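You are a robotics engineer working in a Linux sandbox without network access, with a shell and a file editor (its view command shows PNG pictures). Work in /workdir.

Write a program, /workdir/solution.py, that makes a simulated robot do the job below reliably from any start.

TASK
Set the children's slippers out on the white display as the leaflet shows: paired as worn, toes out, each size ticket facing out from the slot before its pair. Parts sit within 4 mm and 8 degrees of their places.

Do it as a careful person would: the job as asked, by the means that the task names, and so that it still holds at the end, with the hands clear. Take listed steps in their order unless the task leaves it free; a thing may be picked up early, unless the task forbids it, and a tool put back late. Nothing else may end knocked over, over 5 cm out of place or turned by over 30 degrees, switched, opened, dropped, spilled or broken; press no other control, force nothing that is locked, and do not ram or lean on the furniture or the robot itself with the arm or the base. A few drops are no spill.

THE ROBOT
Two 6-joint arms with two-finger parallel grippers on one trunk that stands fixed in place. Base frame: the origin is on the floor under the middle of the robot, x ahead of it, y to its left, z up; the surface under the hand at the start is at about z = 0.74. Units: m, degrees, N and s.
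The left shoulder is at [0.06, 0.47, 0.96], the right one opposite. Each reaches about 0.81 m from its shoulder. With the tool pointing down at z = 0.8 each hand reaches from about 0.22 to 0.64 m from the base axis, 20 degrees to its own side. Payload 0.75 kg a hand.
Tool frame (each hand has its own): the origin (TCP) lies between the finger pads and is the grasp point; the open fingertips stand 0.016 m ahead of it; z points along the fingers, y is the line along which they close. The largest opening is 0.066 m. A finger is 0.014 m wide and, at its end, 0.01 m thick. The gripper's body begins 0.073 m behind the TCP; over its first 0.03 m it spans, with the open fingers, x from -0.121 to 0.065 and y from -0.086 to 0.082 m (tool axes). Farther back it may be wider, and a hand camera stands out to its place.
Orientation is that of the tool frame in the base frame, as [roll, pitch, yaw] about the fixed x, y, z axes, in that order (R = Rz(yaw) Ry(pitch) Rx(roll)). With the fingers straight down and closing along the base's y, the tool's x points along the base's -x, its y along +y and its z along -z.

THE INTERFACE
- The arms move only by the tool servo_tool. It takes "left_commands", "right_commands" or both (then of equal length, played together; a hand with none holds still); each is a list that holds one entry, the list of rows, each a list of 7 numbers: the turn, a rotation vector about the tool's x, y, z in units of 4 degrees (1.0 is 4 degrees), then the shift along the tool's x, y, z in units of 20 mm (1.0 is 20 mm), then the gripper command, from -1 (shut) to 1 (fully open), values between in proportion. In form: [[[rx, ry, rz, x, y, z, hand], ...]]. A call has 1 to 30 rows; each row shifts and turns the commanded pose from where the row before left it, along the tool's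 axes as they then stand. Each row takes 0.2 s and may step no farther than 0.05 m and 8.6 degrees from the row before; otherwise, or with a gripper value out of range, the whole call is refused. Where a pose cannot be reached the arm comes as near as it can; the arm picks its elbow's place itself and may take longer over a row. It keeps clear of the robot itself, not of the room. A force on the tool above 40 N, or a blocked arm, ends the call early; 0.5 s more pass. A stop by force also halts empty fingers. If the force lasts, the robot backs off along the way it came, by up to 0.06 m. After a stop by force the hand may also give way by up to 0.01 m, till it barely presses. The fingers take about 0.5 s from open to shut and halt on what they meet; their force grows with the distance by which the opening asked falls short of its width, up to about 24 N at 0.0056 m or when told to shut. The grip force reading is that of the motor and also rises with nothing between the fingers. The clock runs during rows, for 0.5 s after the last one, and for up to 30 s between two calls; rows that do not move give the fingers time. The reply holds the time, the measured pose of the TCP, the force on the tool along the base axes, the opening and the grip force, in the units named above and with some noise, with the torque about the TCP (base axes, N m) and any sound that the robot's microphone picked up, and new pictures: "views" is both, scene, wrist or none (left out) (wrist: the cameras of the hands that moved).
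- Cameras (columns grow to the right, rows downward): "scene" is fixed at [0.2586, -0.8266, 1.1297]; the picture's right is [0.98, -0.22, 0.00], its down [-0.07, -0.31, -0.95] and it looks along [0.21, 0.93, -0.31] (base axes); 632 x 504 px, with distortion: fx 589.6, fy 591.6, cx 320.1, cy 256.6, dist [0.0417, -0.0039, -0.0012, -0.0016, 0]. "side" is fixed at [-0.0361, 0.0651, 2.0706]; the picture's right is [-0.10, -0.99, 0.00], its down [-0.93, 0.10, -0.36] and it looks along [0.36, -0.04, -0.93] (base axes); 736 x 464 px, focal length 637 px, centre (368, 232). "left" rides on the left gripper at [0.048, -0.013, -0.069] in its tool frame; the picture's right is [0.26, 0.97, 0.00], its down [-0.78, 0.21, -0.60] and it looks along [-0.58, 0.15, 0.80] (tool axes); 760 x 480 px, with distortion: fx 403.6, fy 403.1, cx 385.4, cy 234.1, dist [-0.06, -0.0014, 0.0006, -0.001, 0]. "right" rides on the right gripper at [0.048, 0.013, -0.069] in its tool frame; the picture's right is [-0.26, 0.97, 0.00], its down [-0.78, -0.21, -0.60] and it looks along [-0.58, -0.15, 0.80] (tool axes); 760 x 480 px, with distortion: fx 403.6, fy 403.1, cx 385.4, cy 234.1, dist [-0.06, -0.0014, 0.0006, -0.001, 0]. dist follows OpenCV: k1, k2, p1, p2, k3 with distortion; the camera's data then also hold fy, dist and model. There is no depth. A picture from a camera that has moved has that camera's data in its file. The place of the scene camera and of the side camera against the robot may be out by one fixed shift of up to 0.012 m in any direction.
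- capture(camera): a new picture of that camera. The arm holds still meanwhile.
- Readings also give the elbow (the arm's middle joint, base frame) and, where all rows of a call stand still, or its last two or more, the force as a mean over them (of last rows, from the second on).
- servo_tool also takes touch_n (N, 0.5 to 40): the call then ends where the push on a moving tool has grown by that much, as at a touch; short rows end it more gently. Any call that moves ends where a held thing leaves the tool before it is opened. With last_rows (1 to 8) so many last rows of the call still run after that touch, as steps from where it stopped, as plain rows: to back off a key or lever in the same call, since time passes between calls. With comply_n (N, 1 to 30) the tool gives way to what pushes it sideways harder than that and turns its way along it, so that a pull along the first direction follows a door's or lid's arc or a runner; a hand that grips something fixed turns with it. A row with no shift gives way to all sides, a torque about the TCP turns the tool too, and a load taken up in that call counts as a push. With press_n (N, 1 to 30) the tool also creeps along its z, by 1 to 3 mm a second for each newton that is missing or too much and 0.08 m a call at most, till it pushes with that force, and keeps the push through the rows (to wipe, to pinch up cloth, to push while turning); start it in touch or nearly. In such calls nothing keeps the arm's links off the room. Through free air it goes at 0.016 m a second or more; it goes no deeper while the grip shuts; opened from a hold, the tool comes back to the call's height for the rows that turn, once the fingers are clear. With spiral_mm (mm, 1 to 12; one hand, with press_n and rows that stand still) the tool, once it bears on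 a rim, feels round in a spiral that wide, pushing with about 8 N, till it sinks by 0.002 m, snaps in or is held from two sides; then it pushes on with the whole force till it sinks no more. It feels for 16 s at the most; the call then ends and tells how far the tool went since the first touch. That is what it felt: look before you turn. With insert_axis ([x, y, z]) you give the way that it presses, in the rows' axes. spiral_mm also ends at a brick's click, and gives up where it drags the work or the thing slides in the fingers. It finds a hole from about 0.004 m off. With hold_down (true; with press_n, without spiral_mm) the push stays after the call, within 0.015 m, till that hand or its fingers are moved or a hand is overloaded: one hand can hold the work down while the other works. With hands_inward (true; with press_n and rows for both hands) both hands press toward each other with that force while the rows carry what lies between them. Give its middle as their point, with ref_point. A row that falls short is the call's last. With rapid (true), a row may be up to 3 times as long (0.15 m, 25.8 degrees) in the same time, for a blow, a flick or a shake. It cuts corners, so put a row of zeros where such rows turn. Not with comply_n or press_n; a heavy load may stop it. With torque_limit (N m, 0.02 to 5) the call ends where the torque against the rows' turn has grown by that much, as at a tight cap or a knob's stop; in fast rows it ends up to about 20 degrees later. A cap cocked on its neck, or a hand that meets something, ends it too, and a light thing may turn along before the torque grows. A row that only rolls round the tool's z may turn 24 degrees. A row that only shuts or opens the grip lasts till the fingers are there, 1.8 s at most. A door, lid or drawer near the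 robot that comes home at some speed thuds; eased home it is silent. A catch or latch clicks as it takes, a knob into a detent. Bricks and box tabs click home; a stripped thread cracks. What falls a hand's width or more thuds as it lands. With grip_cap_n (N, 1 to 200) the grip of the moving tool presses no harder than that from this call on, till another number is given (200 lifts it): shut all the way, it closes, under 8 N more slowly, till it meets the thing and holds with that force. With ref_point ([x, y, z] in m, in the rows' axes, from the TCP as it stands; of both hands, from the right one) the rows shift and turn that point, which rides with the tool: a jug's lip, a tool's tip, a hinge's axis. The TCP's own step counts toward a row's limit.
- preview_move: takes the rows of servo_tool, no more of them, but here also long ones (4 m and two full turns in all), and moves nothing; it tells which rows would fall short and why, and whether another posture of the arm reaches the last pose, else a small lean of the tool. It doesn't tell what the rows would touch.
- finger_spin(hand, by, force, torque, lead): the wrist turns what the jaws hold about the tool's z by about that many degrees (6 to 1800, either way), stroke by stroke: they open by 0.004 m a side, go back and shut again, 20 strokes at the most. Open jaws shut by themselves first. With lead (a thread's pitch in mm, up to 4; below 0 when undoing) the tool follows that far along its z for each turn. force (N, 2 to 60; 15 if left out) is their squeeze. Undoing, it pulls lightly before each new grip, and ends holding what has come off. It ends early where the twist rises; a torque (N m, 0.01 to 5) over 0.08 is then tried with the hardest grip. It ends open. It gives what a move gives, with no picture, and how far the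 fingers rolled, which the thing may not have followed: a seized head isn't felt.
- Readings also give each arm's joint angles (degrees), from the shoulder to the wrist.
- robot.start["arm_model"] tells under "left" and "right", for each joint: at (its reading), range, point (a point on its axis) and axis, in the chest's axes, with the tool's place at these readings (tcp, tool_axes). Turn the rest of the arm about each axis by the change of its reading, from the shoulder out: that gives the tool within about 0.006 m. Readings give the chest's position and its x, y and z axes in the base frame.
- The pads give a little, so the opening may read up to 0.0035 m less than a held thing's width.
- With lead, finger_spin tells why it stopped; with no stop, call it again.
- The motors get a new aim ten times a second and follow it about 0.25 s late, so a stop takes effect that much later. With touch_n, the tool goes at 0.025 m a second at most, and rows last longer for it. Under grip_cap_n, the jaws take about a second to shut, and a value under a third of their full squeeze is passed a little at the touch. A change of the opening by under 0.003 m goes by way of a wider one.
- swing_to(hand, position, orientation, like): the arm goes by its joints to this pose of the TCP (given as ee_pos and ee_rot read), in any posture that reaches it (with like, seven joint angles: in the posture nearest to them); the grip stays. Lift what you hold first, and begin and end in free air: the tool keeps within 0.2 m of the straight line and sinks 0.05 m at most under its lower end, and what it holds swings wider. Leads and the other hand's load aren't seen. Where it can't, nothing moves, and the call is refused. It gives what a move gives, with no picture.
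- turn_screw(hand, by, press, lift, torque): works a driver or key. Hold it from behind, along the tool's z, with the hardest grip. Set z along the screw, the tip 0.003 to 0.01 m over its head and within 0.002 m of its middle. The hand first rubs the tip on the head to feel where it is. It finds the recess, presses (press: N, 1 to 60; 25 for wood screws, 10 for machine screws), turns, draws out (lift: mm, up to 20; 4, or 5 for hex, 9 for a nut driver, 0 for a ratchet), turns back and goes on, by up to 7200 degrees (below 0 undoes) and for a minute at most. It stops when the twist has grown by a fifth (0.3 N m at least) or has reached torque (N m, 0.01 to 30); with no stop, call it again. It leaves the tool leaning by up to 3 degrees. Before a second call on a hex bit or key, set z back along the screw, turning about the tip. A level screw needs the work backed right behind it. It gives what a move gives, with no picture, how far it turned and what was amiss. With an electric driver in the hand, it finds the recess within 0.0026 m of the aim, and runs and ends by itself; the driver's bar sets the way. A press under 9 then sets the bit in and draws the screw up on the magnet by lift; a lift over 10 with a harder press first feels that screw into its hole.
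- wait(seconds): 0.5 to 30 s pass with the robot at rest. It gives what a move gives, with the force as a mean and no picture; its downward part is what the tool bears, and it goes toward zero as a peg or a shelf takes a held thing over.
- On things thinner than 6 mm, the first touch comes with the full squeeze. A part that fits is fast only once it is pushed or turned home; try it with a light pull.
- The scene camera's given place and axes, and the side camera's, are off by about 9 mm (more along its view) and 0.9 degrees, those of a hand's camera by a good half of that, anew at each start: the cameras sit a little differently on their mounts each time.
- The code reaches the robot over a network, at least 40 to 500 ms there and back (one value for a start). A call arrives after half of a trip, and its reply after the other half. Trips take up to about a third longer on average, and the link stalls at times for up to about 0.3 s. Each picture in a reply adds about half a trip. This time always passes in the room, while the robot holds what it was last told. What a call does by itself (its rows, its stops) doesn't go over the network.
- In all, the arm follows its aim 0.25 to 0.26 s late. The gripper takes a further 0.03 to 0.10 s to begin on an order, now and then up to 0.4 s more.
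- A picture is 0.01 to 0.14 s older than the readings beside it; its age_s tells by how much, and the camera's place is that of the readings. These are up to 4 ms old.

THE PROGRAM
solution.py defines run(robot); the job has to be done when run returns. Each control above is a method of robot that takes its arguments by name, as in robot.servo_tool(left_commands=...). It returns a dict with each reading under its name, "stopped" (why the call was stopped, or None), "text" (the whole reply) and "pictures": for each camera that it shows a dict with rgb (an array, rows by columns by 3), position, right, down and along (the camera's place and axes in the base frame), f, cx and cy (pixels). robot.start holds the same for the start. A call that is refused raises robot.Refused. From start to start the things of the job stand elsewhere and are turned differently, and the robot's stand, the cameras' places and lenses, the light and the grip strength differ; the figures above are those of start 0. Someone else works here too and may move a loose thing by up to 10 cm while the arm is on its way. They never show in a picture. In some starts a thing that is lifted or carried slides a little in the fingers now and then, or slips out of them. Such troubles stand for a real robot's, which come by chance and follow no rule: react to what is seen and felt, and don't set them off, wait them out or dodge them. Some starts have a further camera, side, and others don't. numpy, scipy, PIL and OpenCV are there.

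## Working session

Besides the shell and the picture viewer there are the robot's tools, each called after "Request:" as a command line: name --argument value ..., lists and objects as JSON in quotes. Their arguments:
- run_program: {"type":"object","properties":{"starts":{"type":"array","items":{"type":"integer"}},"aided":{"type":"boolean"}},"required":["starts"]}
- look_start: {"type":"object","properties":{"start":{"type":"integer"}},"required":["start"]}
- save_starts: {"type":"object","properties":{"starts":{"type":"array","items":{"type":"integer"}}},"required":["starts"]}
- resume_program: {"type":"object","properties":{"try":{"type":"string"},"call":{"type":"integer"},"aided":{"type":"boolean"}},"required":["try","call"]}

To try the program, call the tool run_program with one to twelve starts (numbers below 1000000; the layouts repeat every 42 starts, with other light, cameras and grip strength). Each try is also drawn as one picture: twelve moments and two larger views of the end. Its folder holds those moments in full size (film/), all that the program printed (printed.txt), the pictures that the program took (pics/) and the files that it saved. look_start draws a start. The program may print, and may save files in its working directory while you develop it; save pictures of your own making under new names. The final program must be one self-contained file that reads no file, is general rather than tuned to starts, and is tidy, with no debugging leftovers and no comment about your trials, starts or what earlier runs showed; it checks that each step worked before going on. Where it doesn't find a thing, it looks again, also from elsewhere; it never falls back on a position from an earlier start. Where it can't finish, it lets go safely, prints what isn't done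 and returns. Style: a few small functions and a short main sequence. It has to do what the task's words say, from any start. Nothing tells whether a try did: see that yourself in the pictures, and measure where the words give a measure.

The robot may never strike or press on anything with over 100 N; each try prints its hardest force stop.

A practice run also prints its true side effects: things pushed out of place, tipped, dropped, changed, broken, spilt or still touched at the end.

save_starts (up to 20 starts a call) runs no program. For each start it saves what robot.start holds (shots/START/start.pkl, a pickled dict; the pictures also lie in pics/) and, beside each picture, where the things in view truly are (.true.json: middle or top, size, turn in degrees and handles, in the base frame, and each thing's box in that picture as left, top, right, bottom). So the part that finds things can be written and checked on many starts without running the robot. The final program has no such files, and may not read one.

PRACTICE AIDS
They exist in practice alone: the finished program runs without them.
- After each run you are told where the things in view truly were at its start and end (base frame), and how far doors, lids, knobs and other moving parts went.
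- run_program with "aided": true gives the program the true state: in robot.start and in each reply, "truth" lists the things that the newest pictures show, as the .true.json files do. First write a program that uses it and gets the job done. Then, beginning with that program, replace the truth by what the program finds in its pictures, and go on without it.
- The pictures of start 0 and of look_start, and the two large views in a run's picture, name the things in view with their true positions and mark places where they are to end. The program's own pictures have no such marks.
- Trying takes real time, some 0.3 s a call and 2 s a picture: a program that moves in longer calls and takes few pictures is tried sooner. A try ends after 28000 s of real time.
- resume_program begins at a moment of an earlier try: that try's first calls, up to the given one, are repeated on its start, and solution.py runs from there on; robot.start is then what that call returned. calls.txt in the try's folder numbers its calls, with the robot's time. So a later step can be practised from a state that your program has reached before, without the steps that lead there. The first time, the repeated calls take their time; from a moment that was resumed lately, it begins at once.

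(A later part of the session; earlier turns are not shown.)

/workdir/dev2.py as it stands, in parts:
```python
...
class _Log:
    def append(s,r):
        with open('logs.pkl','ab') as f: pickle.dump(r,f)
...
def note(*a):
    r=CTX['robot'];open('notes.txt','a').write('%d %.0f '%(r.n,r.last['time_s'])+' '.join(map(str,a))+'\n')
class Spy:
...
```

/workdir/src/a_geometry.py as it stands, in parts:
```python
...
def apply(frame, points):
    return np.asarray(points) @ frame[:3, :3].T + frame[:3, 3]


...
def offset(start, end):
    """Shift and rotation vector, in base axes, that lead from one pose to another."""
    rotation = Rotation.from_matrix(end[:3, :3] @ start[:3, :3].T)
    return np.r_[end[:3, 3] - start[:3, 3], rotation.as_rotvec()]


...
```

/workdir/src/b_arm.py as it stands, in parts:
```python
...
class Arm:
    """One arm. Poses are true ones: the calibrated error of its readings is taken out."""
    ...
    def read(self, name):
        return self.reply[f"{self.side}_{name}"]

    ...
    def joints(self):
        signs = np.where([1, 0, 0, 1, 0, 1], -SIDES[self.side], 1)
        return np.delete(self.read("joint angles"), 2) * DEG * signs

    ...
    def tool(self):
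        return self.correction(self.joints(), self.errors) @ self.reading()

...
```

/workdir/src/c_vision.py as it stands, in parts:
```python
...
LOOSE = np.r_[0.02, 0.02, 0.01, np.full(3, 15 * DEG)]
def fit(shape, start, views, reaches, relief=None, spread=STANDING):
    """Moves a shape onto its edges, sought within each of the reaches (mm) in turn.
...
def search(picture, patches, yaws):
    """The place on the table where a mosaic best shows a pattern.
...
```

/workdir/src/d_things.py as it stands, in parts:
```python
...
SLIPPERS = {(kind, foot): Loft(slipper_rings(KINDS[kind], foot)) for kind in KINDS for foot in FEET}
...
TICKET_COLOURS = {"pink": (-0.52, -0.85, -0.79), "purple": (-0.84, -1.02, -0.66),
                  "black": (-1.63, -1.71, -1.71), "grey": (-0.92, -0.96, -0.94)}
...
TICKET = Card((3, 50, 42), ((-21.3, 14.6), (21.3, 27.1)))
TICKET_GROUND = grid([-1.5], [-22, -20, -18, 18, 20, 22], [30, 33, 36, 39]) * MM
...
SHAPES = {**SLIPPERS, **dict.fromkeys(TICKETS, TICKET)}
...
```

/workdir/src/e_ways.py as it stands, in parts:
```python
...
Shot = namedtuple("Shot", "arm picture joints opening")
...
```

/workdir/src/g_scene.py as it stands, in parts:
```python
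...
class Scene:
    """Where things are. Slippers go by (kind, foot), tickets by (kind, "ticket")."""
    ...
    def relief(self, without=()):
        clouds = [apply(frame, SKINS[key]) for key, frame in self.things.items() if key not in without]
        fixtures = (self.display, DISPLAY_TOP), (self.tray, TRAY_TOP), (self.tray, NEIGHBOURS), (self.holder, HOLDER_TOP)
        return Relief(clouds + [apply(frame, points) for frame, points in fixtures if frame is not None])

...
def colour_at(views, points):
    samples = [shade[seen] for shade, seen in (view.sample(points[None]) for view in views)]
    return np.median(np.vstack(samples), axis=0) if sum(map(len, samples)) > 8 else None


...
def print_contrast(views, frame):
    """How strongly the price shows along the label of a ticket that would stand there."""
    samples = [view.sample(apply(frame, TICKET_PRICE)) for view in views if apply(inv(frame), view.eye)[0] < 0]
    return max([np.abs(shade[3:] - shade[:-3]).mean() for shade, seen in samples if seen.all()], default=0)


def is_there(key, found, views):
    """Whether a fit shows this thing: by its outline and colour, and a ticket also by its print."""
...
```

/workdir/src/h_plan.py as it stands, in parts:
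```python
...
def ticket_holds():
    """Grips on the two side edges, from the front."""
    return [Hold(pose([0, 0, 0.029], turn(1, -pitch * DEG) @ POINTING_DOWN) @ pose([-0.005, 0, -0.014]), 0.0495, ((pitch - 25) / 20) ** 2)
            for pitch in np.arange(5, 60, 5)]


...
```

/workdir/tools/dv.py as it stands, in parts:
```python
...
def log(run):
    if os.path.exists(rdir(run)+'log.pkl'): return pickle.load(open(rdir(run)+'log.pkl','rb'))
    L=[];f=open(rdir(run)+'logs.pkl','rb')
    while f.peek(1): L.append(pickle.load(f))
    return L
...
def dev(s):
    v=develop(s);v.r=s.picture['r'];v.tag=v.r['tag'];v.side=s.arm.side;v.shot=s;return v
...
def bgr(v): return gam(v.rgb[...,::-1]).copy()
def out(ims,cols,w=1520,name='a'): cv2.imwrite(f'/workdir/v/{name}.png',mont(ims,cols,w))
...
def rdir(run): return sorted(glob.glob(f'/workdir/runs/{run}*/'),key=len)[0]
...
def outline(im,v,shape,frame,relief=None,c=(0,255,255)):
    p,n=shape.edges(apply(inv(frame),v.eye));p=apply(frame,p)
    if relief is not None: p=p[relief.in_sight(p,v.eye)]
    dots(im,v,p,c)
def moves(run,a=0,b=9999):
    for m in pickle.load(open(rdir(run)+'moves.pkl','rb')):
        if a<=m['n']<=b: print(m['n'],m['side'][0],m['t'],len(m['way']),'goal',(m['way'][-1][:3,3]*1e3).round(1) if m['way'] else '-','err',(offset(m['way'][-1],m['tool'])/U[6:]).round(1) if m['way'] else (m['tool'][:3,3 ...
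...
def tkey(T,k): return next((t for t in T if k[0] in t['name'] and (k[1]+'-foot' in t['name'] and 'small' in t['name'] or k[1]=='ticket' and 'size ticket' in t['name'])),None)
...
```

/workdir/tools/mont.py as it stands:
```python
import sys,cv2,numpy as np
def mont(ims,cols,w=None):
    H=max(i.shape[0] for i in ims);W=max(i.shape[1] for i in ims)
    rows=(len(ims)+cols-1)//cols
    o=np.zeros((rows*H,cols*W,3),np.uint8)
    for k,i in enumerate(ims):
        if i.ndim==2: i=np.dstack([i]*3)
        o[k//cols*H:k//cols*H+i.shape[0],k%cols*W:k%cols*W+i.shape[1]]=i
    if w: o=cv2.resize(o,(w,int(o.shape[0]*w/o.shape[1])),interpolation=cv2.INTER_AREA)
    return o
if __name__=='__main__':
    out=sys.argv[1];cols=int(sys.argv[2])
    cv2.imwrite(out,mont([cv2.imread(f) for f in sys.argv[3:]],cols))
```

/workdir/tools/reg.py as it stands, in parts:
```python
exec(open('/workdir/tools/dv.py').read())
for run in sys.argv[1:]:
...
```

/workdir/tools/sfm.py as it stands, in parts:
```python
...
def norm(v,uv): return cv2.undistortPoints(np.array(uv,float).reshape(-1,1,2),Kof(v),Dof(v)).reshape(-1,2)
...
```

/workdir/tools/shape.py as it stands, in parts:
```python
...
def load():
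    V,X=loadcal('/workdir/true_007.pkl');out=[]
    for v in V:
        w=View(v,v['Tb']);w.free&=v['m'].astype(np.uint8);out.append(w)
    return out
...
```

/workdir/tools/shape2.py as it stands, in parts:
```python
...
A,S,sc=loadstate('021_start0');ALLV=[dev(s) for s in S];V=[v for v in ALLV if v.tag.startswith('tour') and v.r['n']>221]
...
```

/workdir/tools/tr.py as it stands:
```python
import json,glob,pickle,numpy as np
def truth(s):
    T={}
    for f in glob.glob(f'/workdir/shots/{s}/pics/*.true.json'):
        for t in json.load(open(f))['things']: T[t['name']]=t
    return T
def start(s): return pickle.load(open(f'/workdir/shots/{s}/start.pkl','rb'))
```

```bash
cd /workdir && for s in 21 32 17; do echo == $s; grep -v "T change\|ticket\|look_for ..T" runs/022_start$s/notes.txt | cut -c1-170 | awk '/TROUBLE|look_for|found/{print prev; print; prev=""; next}{prev=$0}' | grep -v '^$'; done; cat > /tmp/a.py <<'E'
exec(open('/workdir/tools/dv.py').read())
def timeline2(run):
    last={};M=pickle.load(open(rdir(run)+'moves.pkl','rb'));N=[l.split() for l in open(rdir(run)+'notes.txt') if ' carry ' in l]
    for r in log(run):
        for k in SLIPPERS:
            t=tkey(r.get('truth') or [],k)
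            if not t: continue
            s=k[0][:2]+k[1][0].upper()
            if k in last and norm(np.subtract(t['centre'],last[k]['centre']))>.0025:
                carried=[l for l in N if l[3]==s and last[k]['n']-8<=int(l[0])<=r['n']-8]
                if not carried: print(run,r['n'],r['tag'],s,last[k]['centre'],last[k]['yaw'],'->',t['centre'],t['yaw'],t['tilt'],'(seen',last[k]['n'],')')
            last[k]=dict(t,n=r.get('n',0))
for s in (0,11,17,21,32,36): timeline2('022_start%d'%s)
E
python3 /tmp/a.py
```

```text
== 21
295 606 carry blL left 42/30 [0.653 0.01  0.767] -> [0.654 0.007 0.767]
304 621 TROUBLE the left arm was stopped: stopped in row 4 (left hand): the held thing left the tool; the commanded pose is now the measured one
306 624 look_for blL
322 663   found [0.653 0.003 0.768] tilt 0
346 720 carry grR right 42/-12 [0.438 0.047 0.742] -> [ 0.654 -0.076  0.768]
370 758 TROUBLE the right grey slipper is not where it was
370 758 look_for grR
382 772   found [ 0.656 -0.08   0.767] tilt 0
474 966 carry grL right 34/-6 [ 0.436 -0.276  0.742] -> [ 0.653 -0.151  0.768]
499 1005 TROUBLE the left grey slipper is not where it was
499 1005 look_for grL
511 1018   found [ 0.654 -0.152  0.768] tilt 0
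709 1420 carry puR left 24/6 [0.659 0.239 0.767] -> [0.657 0.24  0.767]
711 1424 TROUBLE the right purple slipper has moved
715 1432 TROUBLE the right purple slipper is not where it was
715 1432 look_for puR
727 1445   found [0.659 0.233 0.767] tilt 0
== 32
155 318 carry piL right 0/0 [ 0.379 -0.096  0.744] -> [ 0.378 -0.004  0.743]
167 335 TROUBLE the left pink slipper is not well in the fingers
169 338 look_for piL
181 353   found [ 0.393 -0.024  0.743] tilt 0
331 674 carry grR left 0/0 [0.377 0.098 0.743] -> [0.377 0.041 0.743]
338 688 TROUBLE the left arm was stopped: stopped in row 13 (left hand): the held thing left the tool; the commanded pose is now the measured one
339 689 look_for grR
351 706   found [0.376 0.097 0.743] tilt 0
== 17
130 275 carry puR left 12/0 [0.379 0.034 0.743] -> [0.612 0.194 0.768]
142 294 TROUBLE the right purple slipper is not well in the fingers
144 297 look_for puR
159 333   found [0.384 0.057 0.743] tilt 0
022_start0 276 inspect puL [0.606, 0.117, 0.794] -86.0 -> [0.605, 0.12, 0.794] -87.0 0 (seen 253 )
022_start17 202 inspect puR [0.605, 0.191, 0.794] -93.0 -> [0.606, 0.185, 0.794] -94.0 0 (seen 187 )
022_start17 249 inspect puL [0.605, 0.116, 0.794] -88.0 -> [0.602, 0.118, 0.794] -88.0 0 (seen 231 )
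022_start17 584 inspect puR [0.606, 0.185, 0.794] -94.0 -> [0.607, 0.188, 0.794] -95.0 0 (seen 569 )
022_start21 169 inspect puR [0.655, 0.241, 0.794] -93.0 -> [0.656, 0.233, 0.794] -96.0 0 (seen 153 )
022_start21 703 inspect blR [0.655, 0.083, 0.795] -94.0 -> [0.658, 0.077, 0.795] -91.0 0 (seen 685 )
022_start36 490 inspect puL [0.656, 0.117, 0.794] -87.0 -> [0.656, 0.122, 0.794] -91.0 0 (seen 471 )
022_start36 683 inspect blR [0.653, 0.034, 0.795] -97.0 -> [0.655, 0.028, 0.795] -95.0 0 (seen 664 )
022_start36 707 inspect blR [0.655, 0.028, 0.795] -95.0 -> [0.655, 0.025, 0.795] -93.0 0 (seen 691 )
022_start36 905 inspect puL [0.655, 0.12, 0.794] -89.0 -> [0.654, 0.123, 0.794] -92.0 0 (seen 885 )
022_start36 1093 inspect blR [0.653, 0.034, 0.795] -96.0 -> [0.658, 0.031, 0.795] -95.0 0 (seen 1077 )
022_start36 1338 inspect puL [0.657, 0.117, 0.794] -89.0 -> [0.662, 0.123, 0.794] -92.0 0 (seen 1318 )
```

```bash
cd /workdir && cat > /tmp/a.py <<'E'
exec(open('/workdir/tools/dv.py').read())
import re
for s in (0,11,17,21,32,36):
    run='022_start%d'%s;M=pickle.load(open(rdir(run)+'moves.pkl','rb'));L=open(rdir(run)+'notes.txt').read().split('\n')
    for i,l in enumerate(L[:-1]):
        w=l.split()
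        if len(w)>3 and w[2]=='carry' and w[3][2]!='T' and 'seen '+w[3] in L[i+1]:
            n0,n1=int(w[0]),int(L[i+1].split()[0]);ms=[m for m in M if n0<m['n']<n1 and m['side']==w[4]]
            g=next(j for j,m in enumerate(ms) if not m['way']);r=next(j for j,m in enumerate(ms) if not m['way'] and j>g)
            T=ms[g-1]['way'][-1];P=ms[r-1]['way'][-1]
            f=lambda a,b:' '.join('%4.1f'%x for x in offset(a,b)[:3]*1e3)
            ch=eval(re.search(r'change (\[.*?\])',L[i+1]).group(1))
            print(s,w[3],w[4][0],'%6s'%w[5],'G' if 'ERR' in L[i+1] else 's','| at',f(T,ms[g-1]['tool']),'grip',f(ms[g-1]['tool'],ms[g]['tool']),'w%.0f'%(ms[g]['width']*1e3),'| put',f(P,ms[r-1]['tool']),'open',f(ms[r-1]['tool'],ms[r]['tool']),'back',f(ms[r+1]['way'][-1],ms[r+1]['tool']),'| res %4.1f %4.1f %4.1f'%(ch[0],ch[1],ch[5]))
E
python3 /tmp/a.py
```

```text
0 puL l   24/0 G | at  0.2 -0.3  0.5 grip  0.6 -0.8 -0.0 w56 | put  0.7 -0.5 -0.8 open -0.0  0.0 -0.1 back  0.1 -0.4  1.3 | res  1.3  0.5  0.6
0 puR r   12/0 s | at -0.6 -0.5 -0.5 grip -0.2  1.0 -0.9 w56 | put -0.7 -0.7 -0.2 open  0.2  0.2 -2.5 back -0.1 -3.0 -5.4 | res  0.9 -2.2  0.8
0 puR l   12/0 G | at -0.9  0.4  0.4 grip  1.7 -1.4 -0.3 w56 | put  0.5  0.5 -1.2 open  0.6 -0.2 -0.7 back  0.2  1.0 -4.2 | res  1.4 -0.8  0.1
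0 piL l   0/-6 G | at  0.1  0.1 -4.6 grip -0.9  0.1  0.0 w54 | put  0.8  0.4 -0.3 open  0.8  0.7 -0.9 back  0.6  1.1  3.1 | res  1.2  1.0  0.7
0 piR l    0/0 G | at  0.3 -0.5  0.8 grip  0.6  0.7 -0.6 w52 | put  0.7  0.2 -0.6 open -1.7  0.7 -0.0 back -2.5  0.9 -3.8 | res -0.3 -0.7 -0.6
0 blL l    0/0 s | at  0.2 -0.9 -0.0 grip  0.1  0.2 -0.4 w58 | put  0.1  0.1 -1.1 open  0.7 -0.3 -0.8 back  2.3 -1.6 -2.8 | res  1.5  1.2  0.2
0 blL r 34/-12 G | at  0.2  0.5  0.4 grip -0.3 -0.3  0.2 w58 | put -0.0 -1.0 -0.7 open  0.7  0.5 -0.1 back  1.8  1.7  2.1 | res -0.9 -0.2 -0.2
0 blR l  34/18 G | at  0.7 -0.4  0.3 grip -0.0 -0.7  0.3 w61 | put -0.1 -1.0  1.0 open  0.1 -0.6  1.1 back  2.2  1.1 -0.9 | res -0.1 -2.9 -0.3
0 blR l  34/12 G | at  0.5 -0.7 -0.1 grip  1.0  0.0 -0.2 w60 | put  0.3 -0.5 -0.6 open  0.6 -1.4  0.4 back  1.9 -2.8  5.9 | res  1.0 -1.9 -0.0
0 grR l    0/0 s | at -0.7  0.6 -1.7 grip  0.2  0.5 -0.1 w59 | put  0.0 -0.5  0.8 open -0.1  0.5 -1.3 back -1.0  0.3 -1.8 | res  0.8 -0.7  0.9
0 grR r   24/0 G | at  0.8  0.0 -1.1 grip  0.5  1.2  0.3 w58 | put  0.5 -0.2 -1.0 open  0.1 -0.3  2.3 back  1.8  1.6 -0.8 | res  0.9 -1.2 -2.2
0 grL r  12/-6 G | at  0.6  0.9 -3.3 grip  1.0  0.6  0.4 w59 | put -0.4  0.2 -0.9 open  0.3  0.1 -1.2 back  0.9  0.7 -1.9 | res -0.1  0.6  0.6
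0 puL l   24/0 G | at  0.0  0.3 -1.0 grip  1.2 -0.7 -0.0 w57 | put -0.6 -0.7 -1.0 open  0.1 -0.0 -2.9 back  3.1  0.5 -0.7 | res  0.9 -0.6  0.1
0 piL l    0/0 G | at -1.0  0.2 -0.9 grip  0.2  0.1 -0.4 w53 | put  0.8 -1.5 -1.8 open -1.1  5.9 -2.0 back  1.3  6.9 -2.7 | res -0.0  2.0  0.3
11 puL l   24/0 G | at  0.3 -0.4 -0.2 grip  0.2  1.1  0.5 w56 | put -0.0  0.8 -0.7 open  0.1 -1.3 -1.7 back  1.5 -2.5 -0.3 | res  0.7  1.7 -0.2
11 puR r  12/-6 s | at  0.2  0.7 -0.0 grip -0.0 -0.2 -0.7 w56 | put -0.0 -0.8  0.9 open -0.1 -0.1 -0.8 back  2.3 -1.7 -1.8 | res -1.1 -2.2  0.4
11 puR l   12/0 G | at  0.9 -0.1 -0.8 grip  0.4  0.1 -0.0 w56 | put  0.2  0.3  0.4 open  0.0 -0.1  0.0 back -1.2  0.9 -1.3 | res  1.1 -1.0 -0.3
11 piL l    0/0 G | at  0.2  0.4 -5.1 grip -0.4 -0.1 -0.1 w54 | put -0.1 -1.1  0.5 open  0.2  2.6 -3.6 back  1.2  2.1 -2.6 | res -0.2 -0.5  0.3
11 piR l    0/0 G | at  0.6 -0.7  1.7 grip -0.1  0.1 -0.5 w52 | put -0.2 -0.3  0.6 open  0.5 -0.1 -0.2 back -1.3 -0.4  0.9 | res -1.5 -0.6 -0.6
11 blR l  34/18 G | at -0.1  0.1 -1.1 grip  0.4 -0.9  0.3 w61 | put  1.4 -0.4  6.0 open -0.3  0.5 -0.7 back -6.2 -1.7 -1.8 | res -0.7 -1.9 -0.6
11 blL l    0/0 s | at  0.2  0.1 -2.6 grip -0.3  0.3  0.0 w58 | put -0.4  0.7 -1.2 open -0.1  0.7 -1.6 back -1.4  0.7 -3.9 | res  1.3  2.7 -0.4
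11 blL r 34/-12 G | at  0.4 -0.3 -1.3 grip  0.1  0.4  0.2 w59 | put  0.1  0.5  0.3 open  0.1  0.3  0.1 back -2.3 -1.0 -0.9 | res -0.4  1.1  1.8
11 grR l    0/0 s | at  0.8  0.5 -1.3 grip -0.1 -0.2 -0.1 w59 | put  0.3 -0.4  0.8 open -0.4 -0.8 -0.4 back -1.1  1.1 -2.0 | res  1.6 -0.7 -0.3
11 grR r   24/0 G | at  0.8 -0.4 -0.6 grip  0.2  0.0  0.3 w59 | put  0.1  0.9  0.3 open -0.3 -0.2 -0.2 back -0.5  0.3  3.0 | res  0.5 -0.2 -1.0
11 grL r   12/0 G | at  0.4  0.8 -2.1 grip  1.1  0.2 -0.0 w59 | put -0.0 -0.3 -0.7 open -0.2 -0.2 -2.5 back  0.4 -2.1 -1.9 | res -0.1  0.8 -0.8
11 puL l   24/0 G | at -0.3  0.5 -0.5 grip  1.1 -0.7  0.2 w57 | put  0.5  0.2 -1.4 open -0.2  0.2 -0.4 back -0.0  0.1  0.8 | res  1.5  1.2 -0.2
17 puL l   24/6 G | at  0.7  0.6 -0.7 grip  0.4  0.7  0.4 w57 | put -0.3  0.1 -1.3 open -0.6 -0.6 -0.8 back -1.5 -1.7 -0.4 | res  0.4  0.3 -0.8
17 puR r   12/0 s | at -0.5  0.7  0.6 grip -1.5  0.3 -2.2 w56 | put  0.0 -0.6 -0.7 open  0.5 -0.3 -0.2 back  1.1 -0.9 -2.2 | res  1.2 -1.7  0.4
17 puR l   12/0 G | at  0.9  0.3 -1.2 grip  0.8 -1.8 -0.3 w57 | put -0.1  1.0  0.4 open -1.1  0.2 -3.1 back  0.3  0.6 -1.4 | res  0.1 -0.3  0.1
17 piL l 12/-12 G | at -0.3  0.3 -0.1 grip -0.7 -0.4 -2.4 w54 | put  0.1  0.7 -1.4 open  0.0  1.7 -0.5 back -1.6  1.7 -2.6 | res -0.6  1.8  1.0
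17 piR l    0/0 G | at -0.2 -0.6  0.1 grip -0.7  0.6 -1.6 w53 | put -0.0  0.3  0.0 open -0.3 -0.1 -2.4 back -0.8  0.5 -3.1 | res  0.2 -0.7 -0.3
17 blR l  24/18 G | at -0.7 -0.6 -0.4 grip  0.3 -0.4  0.1 w61 | put -0.3  0.3  5.4 open -1.3  0.4 -3.8 back -5.0  1.5  1.1 | res -2.8 -0.4  0.3
17 blR l  34/12 G | at  0.5 -0.9  0.1 grip  0.1  0.0  0.4 w60 | put  0.7 -0.0  1.9 open  0.1 -0.5 -0.2 back  1.8  0.5  2.0 | res  0.3  0.8 -0.2
17 blL l    0/0 s | at  0.5 -0.8 -0.1 grip -0.5  0.1 -1.1 w58 | put  0.1 -0.5  0.2 open  0.1  0.5 -1.6 back -0.4  0.8 -3.1 | res -0.6  0.4  0.4
17 blL r 34/-12 G | at  0.8 -0.1 -0.1 grip  0.1  0.3 -0.1 w59 | put  0.9 -0.6 -0.4 open  0.2  0.3  0.1 back -3.4  1.9 -0.4 | res -0.3  0.4 -0.2
17 grR l    0/0 s | at  0.1 -0.1  0.4 grip  0.3 -0.2 -0.4 w59 | put -0.3  0.5  0.3 open -0.6 -0.9 -0.8 back -0.9  0.3 -2.2 | res -1.3 -0.5  0.3
17 grR r  24/-6 G | at  0.5 -0.2  0.0 grip -0.1  0.2  0.2 w59 | put  0.3 -0.4  0.5 open -1.0 -0.8 -2.3 back -0.4  1.0 -0.6 | res -0.8 -2.6 -0.4
17 grR r  24/-6 G | at  0.1  0.1 -0.0 grip  1.4  0.9  0.2 w59 | put  0.0 -0.2 -0.3 open -0.3  0.1 -1.1 back -0.0  0.6  1.0 | res  1.1 -2.1 -0.0
17 grL r  12/-6 G | at -1.0 -0.1 -0.2 grip  0.6  0.0 -0.2 w59 | put -0.3  0.2 -0.5 open  0.1  2.0 -2.0 back -1.4  1.4 -0.5 | res  0.1  0.5 -0.5
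17 puL l  34/-6 G | at  0.0 -1.0 -0.0 grip  0.8  1.1  0.2 w58 | put -0.5 -0.2 -0.9 open  1.0 -0.4  0.4 back  0.8  2.5  0.2 | res  0.4  0.3 -0.2
17 puR l   12/0 G | at  0.2  0.8 -2.0 grip  0.6 -0.9  0.2 w57 | put  0.3 -0.2  2.2 open -0.4  0.2 -2.2 back -0.2  2.4 -2.6 | res  1.0 -1.4 -0.2
17 piL l   12/0 G | at  0.3  0.5 -2.9 grip  2.1 -1.1  0.1 w53 | put  0.6  0.7 -0.5 open  0.3 -0.2 -1.5 back -0.5  0.2 -2.2 | res  1.3  1.1  0.5
21 puL l   24/6 G | at -0.0 -0.4 -0.1 grip  1.5  0.0 -0.1 w57 | put -0.2  0.5 -1.4 open -0.7  0.6 -3.9 back  0.3  2.8  0.1 | res  0.6  2.2 -0.5
21 puR r 12/-24 s | at -0.2  0.3  0.5 grip -0.0 -0.3  0.3 w57 | put -0.3  0.9  3.3 open -0.5 -0.7 -6.5 back  1.4  0.8 -1.6 | res -1.1 -1.0 -0.1
21 puR l   24/0 G | at  0.2  0.1 -0.3 grip  1.3 -0.2  0.1 w56 | put -0.5 -0.0 -1.5 open  0.1 -0.3 -0.8 back  1.4  2.4 -1.9 | res  0.3 -1.1 -0.1
21 piL l 12/-12 G | at -1.7 -0.5 -4.4 grip -0.4 -0.2  0.5 w54 | put -0.8  0.3 -0.9 open -0.3  3.1 -1.4 back  0.0  2.9 -1.5 | res -0.7  2.1  0.5
21 piR l   12/0 G | at  0.8  0.1  0.5 grip  1.2 -0.1  0.1 w52 | put  0.0 -0.5 -0.2 open -1.8 -0.1 -5.1 back -0.5  1.2 -2.5 | res  0.5 -0.9 -0.3
21 blL l   12/0 s | at -0.7  0.1  0.8 grip -0.4 -0.4 -1.2 w57 | put -0.7 -0.3  1.1 open -0.2  1.2 -2.1 back  2.9  3.6 -1.5 | res -1.7  1.9  0.0
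21 blL l  42/30 G | at  0.4 -0.3  0.3 grip  1.0 -1.1  0.7 w62 | put  0.8  0.5  1.3 open -0.8 -0.6  0.2 back -1.6 -0.6  1.8 | res  1.4  3.9 -0.1
21 blL l  42/30 G | at -0.6 -0.3 -0.7 grip  1.2 -0.8  0.2 w63 | put  0.8  0.6 -0.5 open -1.5 -1.2 -0.5 back -1.7  0.9 -0.8 | res -0.4  3.6 -1.1
21 blL l  42/30 G | at -0.9  0.6 -0.1 grip  1.5 -1.0  2.0 w60 | put -0.4 -0.8  0.1 open  0.9  1.3  0.3 back  2.0  3.4  1.6 | res -0.7  3.2 -0.7
21 grR l    0/0 s | at  0.9 -0.3  1.5 grip  0.0 -0.5 -1.0 w59 | put  0.7 -0.0  0.8 open -1.5  1.5 -3.3 back -0.5  1.7 -0.8 | res -0.7 -1.2  1.0
21 blL l  42/30 G | at  0.1 -0.1  0.8 grip  0.8 -0.0  1.6 w60 | put  0.3 -0.7  1.7 open -0.4 -0.6 -0.3 back  2.2 -1.5  4.7 | res  0.2  2.6 -0.5
21 grR r 42/-12 G | at  0.8  0.6 -0.4 grip  0.6 -0.2  0.7 w61 | put  0.2  0.1  1.0 open  0.2  0.2 -0.0 back  0.5 -0.1  0.9 | res  0.0 -1.8  3.1
21 blR l  42/12 G | at -0.0 -0.4  0.7 grip -0.2  0.1 -0.3 w60 | put  0.2 -0.3 -1.5 open -0.1 -0.1 -0.2 back  1.3 -1.2  2.1 | res -0.7  0.1 -0.6
21 puL l 34/-12 G | at -0.2 -0.8  1.6 grip  1.0  1.0 -0.8 w57 | put -0.3  0.1  0.8 open  1.7 -1.4 -0.6 back  2.9  0.3  4.3 | res  1.8  2.0 -0.2
21 puR l   24/6 G | at -0.3  0.0  2.1 grip  1.2 -0.1 -0.3 w56 | put -0.9 -0.4 -1.3 open -0.4  0.4 -1.3 back  0.2  1.2 -0.5 | res -0.3 -1.2 -0.0
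21 blR l  42/12 G | at -0.8 -0.1  0.2 grip -0.1 -0.3 -0.7 w60 | put -0.2  0.6 -0.8 open  1.3  0.1  0.8 back  4.9  0.1  6.7 | res  0.4 -0.3 -1.2
21 puL l   24/6 G | at  0.3 -0.1  0.7 grip  0.7  0.3 -0.2 w56 | put -0.2 -1.3 -0.5 open  1.1  4.7 -3.0 back  3.9  7.4  1.1 | res -0.4  2.5 -1.5
32 puL l   34/6 G | at -0.2 -0.1 -0.1 grip -0.2 -0.0 -0.2 w58 | put  0.1 -0.2  1.3 open -0.0 -0.2 -0.3 back  0.4 -0.7  2.7 | res -0.4  1.0 -0.4
32 puR r    0/0 s | at  0.2 -0.2  1.1 grip -0.9 -0.8 -1.3 w55 | put -0.2  0.2  0.9 open  0.1 -0.7 -1.3 back -0.1 -1.8 -3.7 | res  0.5 -1.2 -0.1
32 puR l   12/6 G | at -0.3 -0.0  0.7 grip  1.6 -1.1  0.0 w56 | put -0.8 -0.1 -0.6 open  0.1 -0.2 -0.2 back -1.4 -1.5 -2.9 | res  0.6 -0.3 -0.0
32 piL l 12/-12 G | at  0.6 -0.1  1.5 grip  0.3 -1.4 -0.1 w54 | put -0.3 -0.4  1.2 open -0.8  0.6 -2.9 back  0.8  1.5 -2.3 | res -1.3  1.8  0.6
32 piR l    0/0 G | at  0.0 -0.4 -0.5 grip  0.3 -0.4 -0.8 w53 | put  0.1  1.0 -0.0 open -1.0 -2.2 -1.5 back -0.3 -1.9 -1.7 | res -0.9  1.4 -0.5
32 blR r 42/-12 G | at  0.6  0.8  0.3 grip  0.6  1.0 -0.5 w59 | put  0.2 -0.5 -0.1 open  0.1 -0.1 -0.3 back  1.1  1.1  2.3 | res -0.4 -2.6  0.8
32 blR r 42/-18 G | at -0.4  0.4  0.3 grip  0.5 -0.3  0.3 w59 | put  0.5  0.8  1.6 open  0.9 -2.2 -1.6 back  3.3 -1.4  4.0 | res -1.3 -1.4  1.6
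32 blL l    0/0 s | at -0.7  0.0 -0.7 grip  0.3  0.2 -0.7 w58 | put -0.3 -0.6  1.5 open  0.6 -1.0 -0.4 back  0.0 -1.1 -0.2 | res -2.0  1.5  0.6
32 blL r   34/0 G | at -0.9  0.1 -0.3 grip  1.3  1.3 -0.2 w58 | put -0.1  1.5 -1.0 open  1.1 -4.6 -0.7 back  0.8 -5.5 -1.7 | res -1.7 -1.0  1.1
32 grR l    0/0 s | at  0.4 -0.7  0.7 grip  0.2  0.1 -1.1 w59 | put -0.3  0.2 -0.8 open -0.6 -1.0 -0.9 back  0.7 -2.6 -1.5 | res  0.1  0.2  1.1
32 grR r   24/0 G | at  0.6  0.0  1.0 grip  1.1  0.8  0.2 w58 | put -0.5  0.2 -0.6 open -0.6 -0.2 -1.5 back -0.6  1.4 -0.6 | res -0.4 -0.2 -0.9
32 grL r   12/0 G | at  0.6 -0.0 -1.2 grip  1.4 -0.9  0.6 w59 | put  0.3 -0.4 -1.7 open -0.3 -0.1 -0.2 back -0.0 -3.7 -1.7 | res -1.2 -0.1  1.3
36 puL l  34/12 G | at  0.3 -0.3  0.2 grip  1.0 -1.0  0.3 w58 | put  0.3  0.2  0.7 open  0.1  0.3 -2.0 back -0.5 -0.7 -0.7 | res  1.5  0.8 -0.5
36 puR r  24/-6 s | at  0.6 -0.1  1.5 grip -0.6 -0.1 -1.6 w56 | put  0.0 -0.3 -1.0 open -0.1 -0.3  0.0 back  2.1 -1.5 -1.9 | res -0.4 -1.8  0.7
36 puR l   24/0 G | at  0.4  0.0  0.3 grip  1.6 -1.9 -0.1 w56 | put  0.4  0.9  1.0 open -1.0  0.3 -4.7 back -0.5 -0.6 -1.1 | res  1.4 -0.5 -0.1
36 piL r    0/0 s | at -0.3  0.2  0.6 grip -1.0 -2.1 -4.4 w53 | put -0.0 -0.4 -1.1 open -0.0  0.1 -1.5 back -0.2  0.3 -3.4 | res -0.1 -0.4  1.2
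36 piL l   12/6 G | at  0.2 -0.6 -0.8 grip  1.5 -0.2  0.0 w53 | put -0.4 -0.6  1.8 open -0.2  0.2 -2.5 back -1.5 -1.7 -1.3 | res -0.8 -0.6  0.1
36 piR l   12/0 G | at -0.0 -0.4 -0.0 grip  2.7  1.4  0.9 w53 | put  0.0  0.1  1.3 open -0.4  0.3 -2.9 back -0.3  1.1 -2.9 | res -0.1 -1.2  0.1
36 blL l    0/0 s | at -0.3  0.0  0.8 grip -0.3  0.2 -1.7 w58 | put  0.7  0.1  0.8 open -1.0  0.9 -4.1 back -0.7 -0.4 -2.4 | res -0.7  1.3 -0.6
36 blL r 42/-18 G | at -0.3  0.0 -0.4 grip  0.9  1.3  0.5 w60 | put  0.2  0.9  4.7 open -0.2  0.3 -0.1 back  0.7 -2.1  0.3 | res -0.2  1.1  1.7
36 grR l    0/0 s | at  1.0 -0.1 -0.3 grip -0.7 -0.1 -1.6 w59 | put -0.7 -0.4 -1.2 open  0.1 -0.1 -0.3 back -0.3 -1.4 -1.9 | res -2.1 -2.0  0.2
36 grR r  34/-6 G | at  0.2  0.3 -0.3 grip  0.2  1.1  0.6 w60 | put  0.2 -1.0  0.6 open  0.2  1.5 -0.3 back  0.4  0.7  0.0 | res -0.5 -2.9  0.5
36 grR r  34/-6 G | at -0.7  0.7 -0.1 grip  0.7  0.6  0.8 w61 | put -0.8  0.3 -1.1 open  0.5  0.4  0.2 back  1.0  0.5  1.0 | res -0.8 -2.7  1.1
36 grR r  34/-6 G | at  0.2  0.3  0.0 grip  0.5 -0.0  0.2 w61 | put -0.7  0.2 -0.9 open -0.1  0.0  0.1 back -0.4  0.8  1.3 | res -0.7 -2.5  0.9
36 grL r 12/-18 G | at  0.6  0.2  1.2 grip -0.2  0.1 -0.1 w59 | put  0.6  0.6  0.8 open -1.0  0.0 -2.6 back  2.3  1.6 15.7 | res -0.9 -0.5 -1.6
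36 blR r    0/0 s | at -0.4 -0.4 -2.2 grip  0.6  0.9 -0.2 w58 | put  0.8  0.2 -1.4 open -0.3  0.1  0.1 back -0.5 -3.0 -3.7 | res  2.4 -1.9  0.3
36 blR l  42/18 G | at  0.8 -1.2 -0.7 grip -0.2 -0.1 -0.2 w60 | put  0.1 -0.9  6.1 open -0.5 -1.2  0.0 back -4.1  6.9 -3.4 | res -1.5 -0.2 -3.3
36 puL l  42/-6 G | at -0.0 -0.4  0.1 grip  0.5  0.2  0.1 w58 | put -0.2  1.0 -0.9 open  0.8  2.0 -0.4 back  1.4  7.1 -1.2 | res -1.5  5.3 -1.3
36 puL l  50/-6 G | at  1.4 -0.7 -1.0 grip  0.4 -0.2  0.6 w58 | put -0.2  0.5 -0.3 open  0.4  0.4  0.5 back -1.6  4.3 -3.8 | res -0.0  2.3 -1.4
36 blR l  42/24 s | at  0.9  0.4 -0.2 grip  0.2  0.3  0.1 w61 | put  1.6 -1.2 -1.8 open  0.1 -0.1  0.3 back -2.1  4.6 -9.6 | res -0.6  3.4  1.9
36 blR l  42/18 G | at  0.4 -0.6 -0.9 grip  0.6 -0.8  0.5 w61 | put -0.1 -0.0  4.3 open -0.1 -0.4  0.1 back -5.4  5.7 -4.1 | res -1.3  0.7 -2.5
36 puL l 50/-12 s | at  1.6 -0.8 -1.0 grip -0.1  0.1 -0.2 w60 | put  0.7 -0.1 -1.3 open -0.1 -0.3 -0.0 back -2.8  2.6 -5.7 | res  0.2  1.2  0.9
36 puL l   34/6 G | at  1.7 -0.8 -2.1 grip  0.7  0.2  0.1 w59 | put  0.3 -0.2  0.9 open -0.2  0.1 -2.1 back  0.8  1.7 -0.6 | res  1.9  0.3 -2.7
36 blR l  50/18 G | at  0.2  0.1  0.7 grip  0.0 -0.1 -0.1 w62 | put  0.0  0.2  1.7 open  0.3 -0.2  0.6 back  1.1  4.3  2.1 | res  1.2  0.3 -1.4
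```

```bash
cd /workdir && cat >> tools/dv.py <<'E'
def states(run): return pickle.load(open(rdir(run)+'states.pkl','rb'))
def state_at(run,n):
    st=[s for s in states(run) if s['n']<=n][-1];sc=Scene();sc.__dict__.update(st['scene']);A=[]
    for a in st['arms']:
        x=Arm.__new__(Arm);x.__dict__.update(a);A.append(x)
    A[0].other,A[1].other=A[1],A[0]
    return sc,A
def views_of(run,test=lambda r:True):
    A={a.side:a for a in state_at(run,99999)[1]};f=open(rdir(run)+'logs.pkl','rb')
    while f.peek(1):
        r=pickle.load(f)
        if r['tag']=='start' or not test(r): continue
        a=A[next(iter(r['pictures']))];a.reply=r;s=Shot(a,dict(r['pictures'][a.side],r=r),a.joints(),a.read('grip_width'));yield dev(s)
def sk(k): return k[0][:2]+k[1][0].upper()
E
cat > /tmp/a.py <<'E'
exec(open('/workdir/tools/dv.py').read())
ims=[]
for s in (0,11,17,21,32,36):
    run='022_start%d'%s;o=[]
    for v in views_of(run,lambda r:r['tag'] in('inspect','gauge_ticket')):
        k=v.r['key'];sc,A=state_at(run,v.r['n'])
        if k not in sc.things: continue
        if v.tag=='inspect':
            f=fit(SHAPES[k],sc.things[k],[v],(7,4,2.5,1.5),sc.relief([k]))
        else:
            N=[l.split() for l in open(rdir(run)+'notes.txt') if ' carry ' in l and int(l.split()[0])<v.r['n']][-1];p=-int(N[5].split('/')[0])
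            f=fit(TICKET,v.tool@inv(ticket_holds()[p//5-1].frame),[v],(5,3,1.5,1),None,LOOSE)
        ok=is_there(k,f,[v])
        if k in SLIPPERS: o.append('%s%.2f%s'%(sk(k),f.support,'' if ok else '!'))
        else:
            c=colour_at([v],apply(f.frame,TICKET_GROUND));print(run,v.r['n'],v.tag,sk(k),'%.2f'%f.support,ok,'%.2f'%print_contrast([v],f.frame),c,None if c is None else (c-TICKET_COLOURS[k[0]]).round(2))
            if not ok and (len(ims)<3 or v.tag=='inspect') and len(ims)<6: im=bgr(v);outline(im,v,TICKET,f.frame);ims.append(im)
    print(' '.join(o))
out(ims,2,1520,'t22a')
E
python3 /tmp/a.py
```

```text
022_start0 375 inspect puT 0.81 True 0.17 [-0.89 -1.1  -0.76] [-0.05 -0.08 -0.1 ]
022_start0 386 gauge_ticket puT 0.85 False 0.44 [-1.34 -1.58 -1.29] [-0.5  -0.56 -0.63]
022_start0 555 inspect grT 0.85 True 0.29 [-0.99 -1.04 -1.06] [-0.07 -0.08 -0.12]
022_start0 568 gauge_ticket grT 0.89 False 0.44 [-1.22 -1.29 -1.39] [-0.3  -0.33 -0.45]
022_start0 737 inspect piT 0.78 True 0.37 [-0.58 -0.93 -0.86] [-0.06 -0.08 -0.07]
022_start0 748 gauge_ticket piT 0.93 True 0.53 [-0.57 -0.93 -0.85] [-0.05 -0.08 -0.06]
022_start0 904 inspect blT 0.86 True 0.31 [-1.7  -1.76 -1.76] [-0.07 -0.05 -0.05]
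022_start0 916 gauge_ticket blT 0.86 True 0.45 [-1.94 -2.05 -2.07] [-0.31 -0.34 -0.36]
puL0.81 puL0.78 puL0.78 puR0.82 puR0.82 puR0.75 puR0.78 piL0.86 piL0.80 piL0.78 piR0.86 piR0.80 piR0.77 blL0.76 blL0.72 blL0.77 blL0.76 blR0.77 blR0.78 blR0.79 blR0.80 blR0.78 blR0.83 grR0.75 grR0.75 grR0.70 grR0.72 grL0.76 grL0.66 grL0.64 puL0.81 puL0.80 puL0.80 puR0.80 piL0.78 puR0.80 piL0.80 piL0.80 piL0.77 puR0.80
022_start11 345 inspect puT 0.91 True 0.44 [-0.83 -1.   -0.61] [0.01 0.02 0.05]
022_start11 355 gauge_ticket puT 0.93 False 0.51 [-1.2  -1.43 -1.14] [-0.36 -0.41 -0.48]
022_start11 522 inspect grT 0.91 True 0.42 [-0.95 -0.97 -0.98] [-0.03 -0.01 -0.04]
022_start11 532 gauge_ticket grT 0.89 True 0.52 [-1.19 -1.21 -1.25] [-0.27 -0.25 -0.31]
puL0.80 puL0.74 puL0.78 puR0.82 puR0.79 puR0.73 puR0.76 piL0.83 piL0.78 piL0.74 piR0.85 piR0.78 piR0.75 blR0.65 blR0.77 blR0.76 blL0.71 blL0.76 blL0.77 blL0.78 grR0.74 grR0.75 grR0.68 grR0.73 grL0.74 grL0.63 grL0.70 puL0.80 puL0.79 puL0.78
022_start17 413 inspect puT 0.92 True 0.38 [-1.03 -1.22 -0.83] [-0.19 -0.2  -0.17]
022_start17 422 gauge_ticket puT 0.92 False 0.50 [-1.17 -1.39 -1.07] [-0.33 -0.37 -0.41]
022_start17 639 inspect grT 0.80 True 0.30 [-0.91 -0.95 -0.98] [ 0.01  0.01 -0.04]
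022_start17 649 gauge_ticket grT 0.77 False 0.51 [-1.35 -1.41 -1.48] [-0.43 -0.45 -0.54]
022_start17 786 inspect piT 0.80 True 0.38 [-0.5  -0.86 -0.81] [ 0.02 -0.01 -0.02]
022_start17 794 gauge_ticket piT 0.88 True 0.56 [-0.71 -1.09 -1.04] [-0.19 -0.24 -0.25]
022_start17 946 inspect blT 0.92 True 0.42 [-1.71 -1.77 -1.78] [-0.08 -0.06 -0.07]
022_start17 959 gauge_ticket blT 0.92 True 0.51 [-1.85 -1.95 -2.03] [-0.22 -0.24 -0.32]
puL0.82 puL0.74 puL0.77 puR0.82 puR0.82 puR0.83 puR0.72 puR0.77 piL0.84 piL0.81 piL0.79 piR0.83 piR0.83 piR0.81 blR0.77 blR0.80 blR0.82 blR0.83 blR0.80 blR0.81 blL0.71 blL0.78 blL0.81 blL0.79 grR0.69 grR0.73 grR0.70 grR0.74 grR0.72 grR0.69 grR0.76 grL0.72 grL0.66 grL0.69 puL0.79 puL0.77 puL0.79 puR0.71 puR0.74 puR0.77 piL0.79 piL0.79 piL0.79
022_start21 520 inspect puT 0.83 True 0.21 [-0.92 -1.1  -0.73] [-0.08 -0.08 -0.07]
022_start21 528 gauge_ticket puT 0.87 True 0.50 [-1.04 -1.25 -0.89] [-0.2  -0.23 -0.23]
022_start21 755 inspect grT 0.87 True 0.30 [-0.85 -0.89 -0.93] [0.07 0.07 0.01]
022_start21 763 gauge_ticket grT 0.86 False 0.45 [-1.26 -1.33 -1.39] [-0.34 -0.37 -0.45]
022_start21 929 inspect piT 0.81 True 0.36 [-0.46 -0.83 -0.79] [0.06 0.02 0.  ]
022_start21 937 gauge_ticket piT 0.84 True 0.53 [-0.83 -1.19 -1.15] [-0.31 -0.34 -0.36]
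022_start21 1173 inspect blT 0.91 True 0.30 [-1.61 -1.67 -1.67] [0.02 0.04 0.04]
022_start21 1182 gauge_ticket blT 0.91 True 0.51 [-1.84 -1.89 -1.89] [-0.21 -0.18 -0.18]
puL0.81 puL0.76 puL0.75 puR0.79 puR0.81 puR0.76 puR0.72 piL0.84 piL0.74 piL0.78 piR0.83 piR0.76 piR0.77 blL0.73 blL0.75 blL0.80 blL0.84 blL0.85 blL0.79 blL0.84 blL0.84 blL0.79 blL0.83 blL0.84 blL0.84 grR0.74 grR0.72 grR0.52! blL0.84 blL0.79 blL0.84 grR0.68 grR0.59! grR0.72 blR0.81 blR0.77 blR0.83 grL0.73 grL0.58! grL0.55! grL0.60! puL0.72 puL0.76 puL0.75 puR0.60 puL0.75 puR0.74 puR0.76 puR0.74 blR0.83 blR0.78 blR0.81 piR0.77 piR0.77 piL0.79 piL0.78 puR0.79 puR0.74 blR0.82 blR0.80 blL0.85 blL0.80 grR0.69 grR0.68 grL0.68 grL0.71 puL0.78 puL0.77 puL0.75 piL0.78
022_start32 418 inspect puT 0.89 True 0.42 [-0.95 -1.13 -0.75] [-0.11 -0.11 -0.09]
022_start32 426 gauge_ticket puT 0.93 False 0.50 [-1.25 -1.49 -1.22] [-0.41 -0.47 -0.56]
022_start32 575 inspect grT 0.75 True 0.32 [-0.97 -1.01 -1.03] [-0.05 -0.05 -0.09]
022_start32 586 gauge_ticket grT 0.86 False 0.50 [-1.14 -1.23 -1.34] [-0.22 -0.27 -0.4 ]
022_start32 723 inspect piT 0.69 True 0.49 [-0.52 -0.86 -0.8 ] [ 0.   -0.01 -0.01]
022_start32 734 gauge_ticket piT 0.67 False 0.33 [-0.9  -1.28 -1.31] [-0.38 -0.43 -0.52]
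022_start32 883 inspect blT 0.75 True 0.43 [-1.67 -1.73 -1.73] [-0.04 -0.02 -0.02]
022_start32 892 gauge_ticket blT 0.92 True 0.51 [-1.95 -2.02 -2.05] [-0.32 -0.31 -0.34]
puL0.80 puL0.75 puL0.80 puR0.78 puR0.81 puR0.79 puR0.75 piL0.81 piL0.86 piL0.80 piL0.79 piR0.83 piR0.81 piR0.79 blR0.73 blR0.78 blR0.83 blR0.83 blR0.78 blR0.82 blL0.77 blL0.73 blL0.69 blL0.77 grR0.73 grR0.75 grR0.73 grR0.68 grR0.71 grL0.72 grL0.63 grL0.62 blL0.79 piL0.81
022_start36 498 inspect puT 0.90 True 0.39 [-0.96 -1.13 -0.72] [-0.12 -0.11 -0.06]
022_start36 508 gauge_ticket puT 0.91 True 0.55 [-1.14 -1.36 -1.02] [-0.3  -0.34 -0.36]
022_start36 714 inspect grT 0.83 True 0.30 [-0.89 -0.94 -0.95] [ 0.03  0.02 -0.01]
022_start36 722 gauge_ticket grT 0.78 False 0.54 [-1.32 -1.37 -1.41] [-0.4  -0.41 -0.47]
022_start36 913 inspect piT 0.81 True 0.45 [-0.51 -0.86 -0.78] [ 0.01 -0.01  0.01]
022_start36 921 gauge_ticket piT 0.79 True 0.51 [-0.65 -1.01 -0.96] [-0.13 -0.16 -0.17]
022_start36 1118 inspect blT 0.80 True 0.42 [-1.79 -1.83 -1.84] [-0.16 -0.12 -0.13]
022_start36 1126 gauge_ticket blT 0.89 True 0.53 [-1.98 -2.09 -2.12] [-0.35 -0.38 -0.41]
puL0.78 puL0.79 puL0.74 puR0.80 puR0.78 puR0.78 puR0.71 piL0.85 piL0.82 piL0.75 piL0.73 piR0.85 piR0.30! piR0.73 piR0.78 piR0.78 blL0.74 blL0.78 blL0.76 blL0.83 grR0.77 grR0.74 grR0.72 grR0.67 grR0.72 grR0.68! grR0.69 grR0.71 grR0.70 grR0.70 grL0.72 grL0.64 grL0.71 blR0.72 blR0.79 blR0.75 blR0.79 blR0.82 puL0.79 puL0.76 puL0.78 puL0.79 puL0.76 puL0.78 blR0.85 blR0.72 blR0.79 blR0.81 puL0.79 puL0.79 puL0.76 puL0.73 piR0.76 piR0.75 piL0.73 piL0.74 puL0.77 puL0.78 blL0.84 blL0.83 grR0.69 grR0.77 grL0.67 grL0.72 puR0.80 blR0.81 blR0.76 blR0.81
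```

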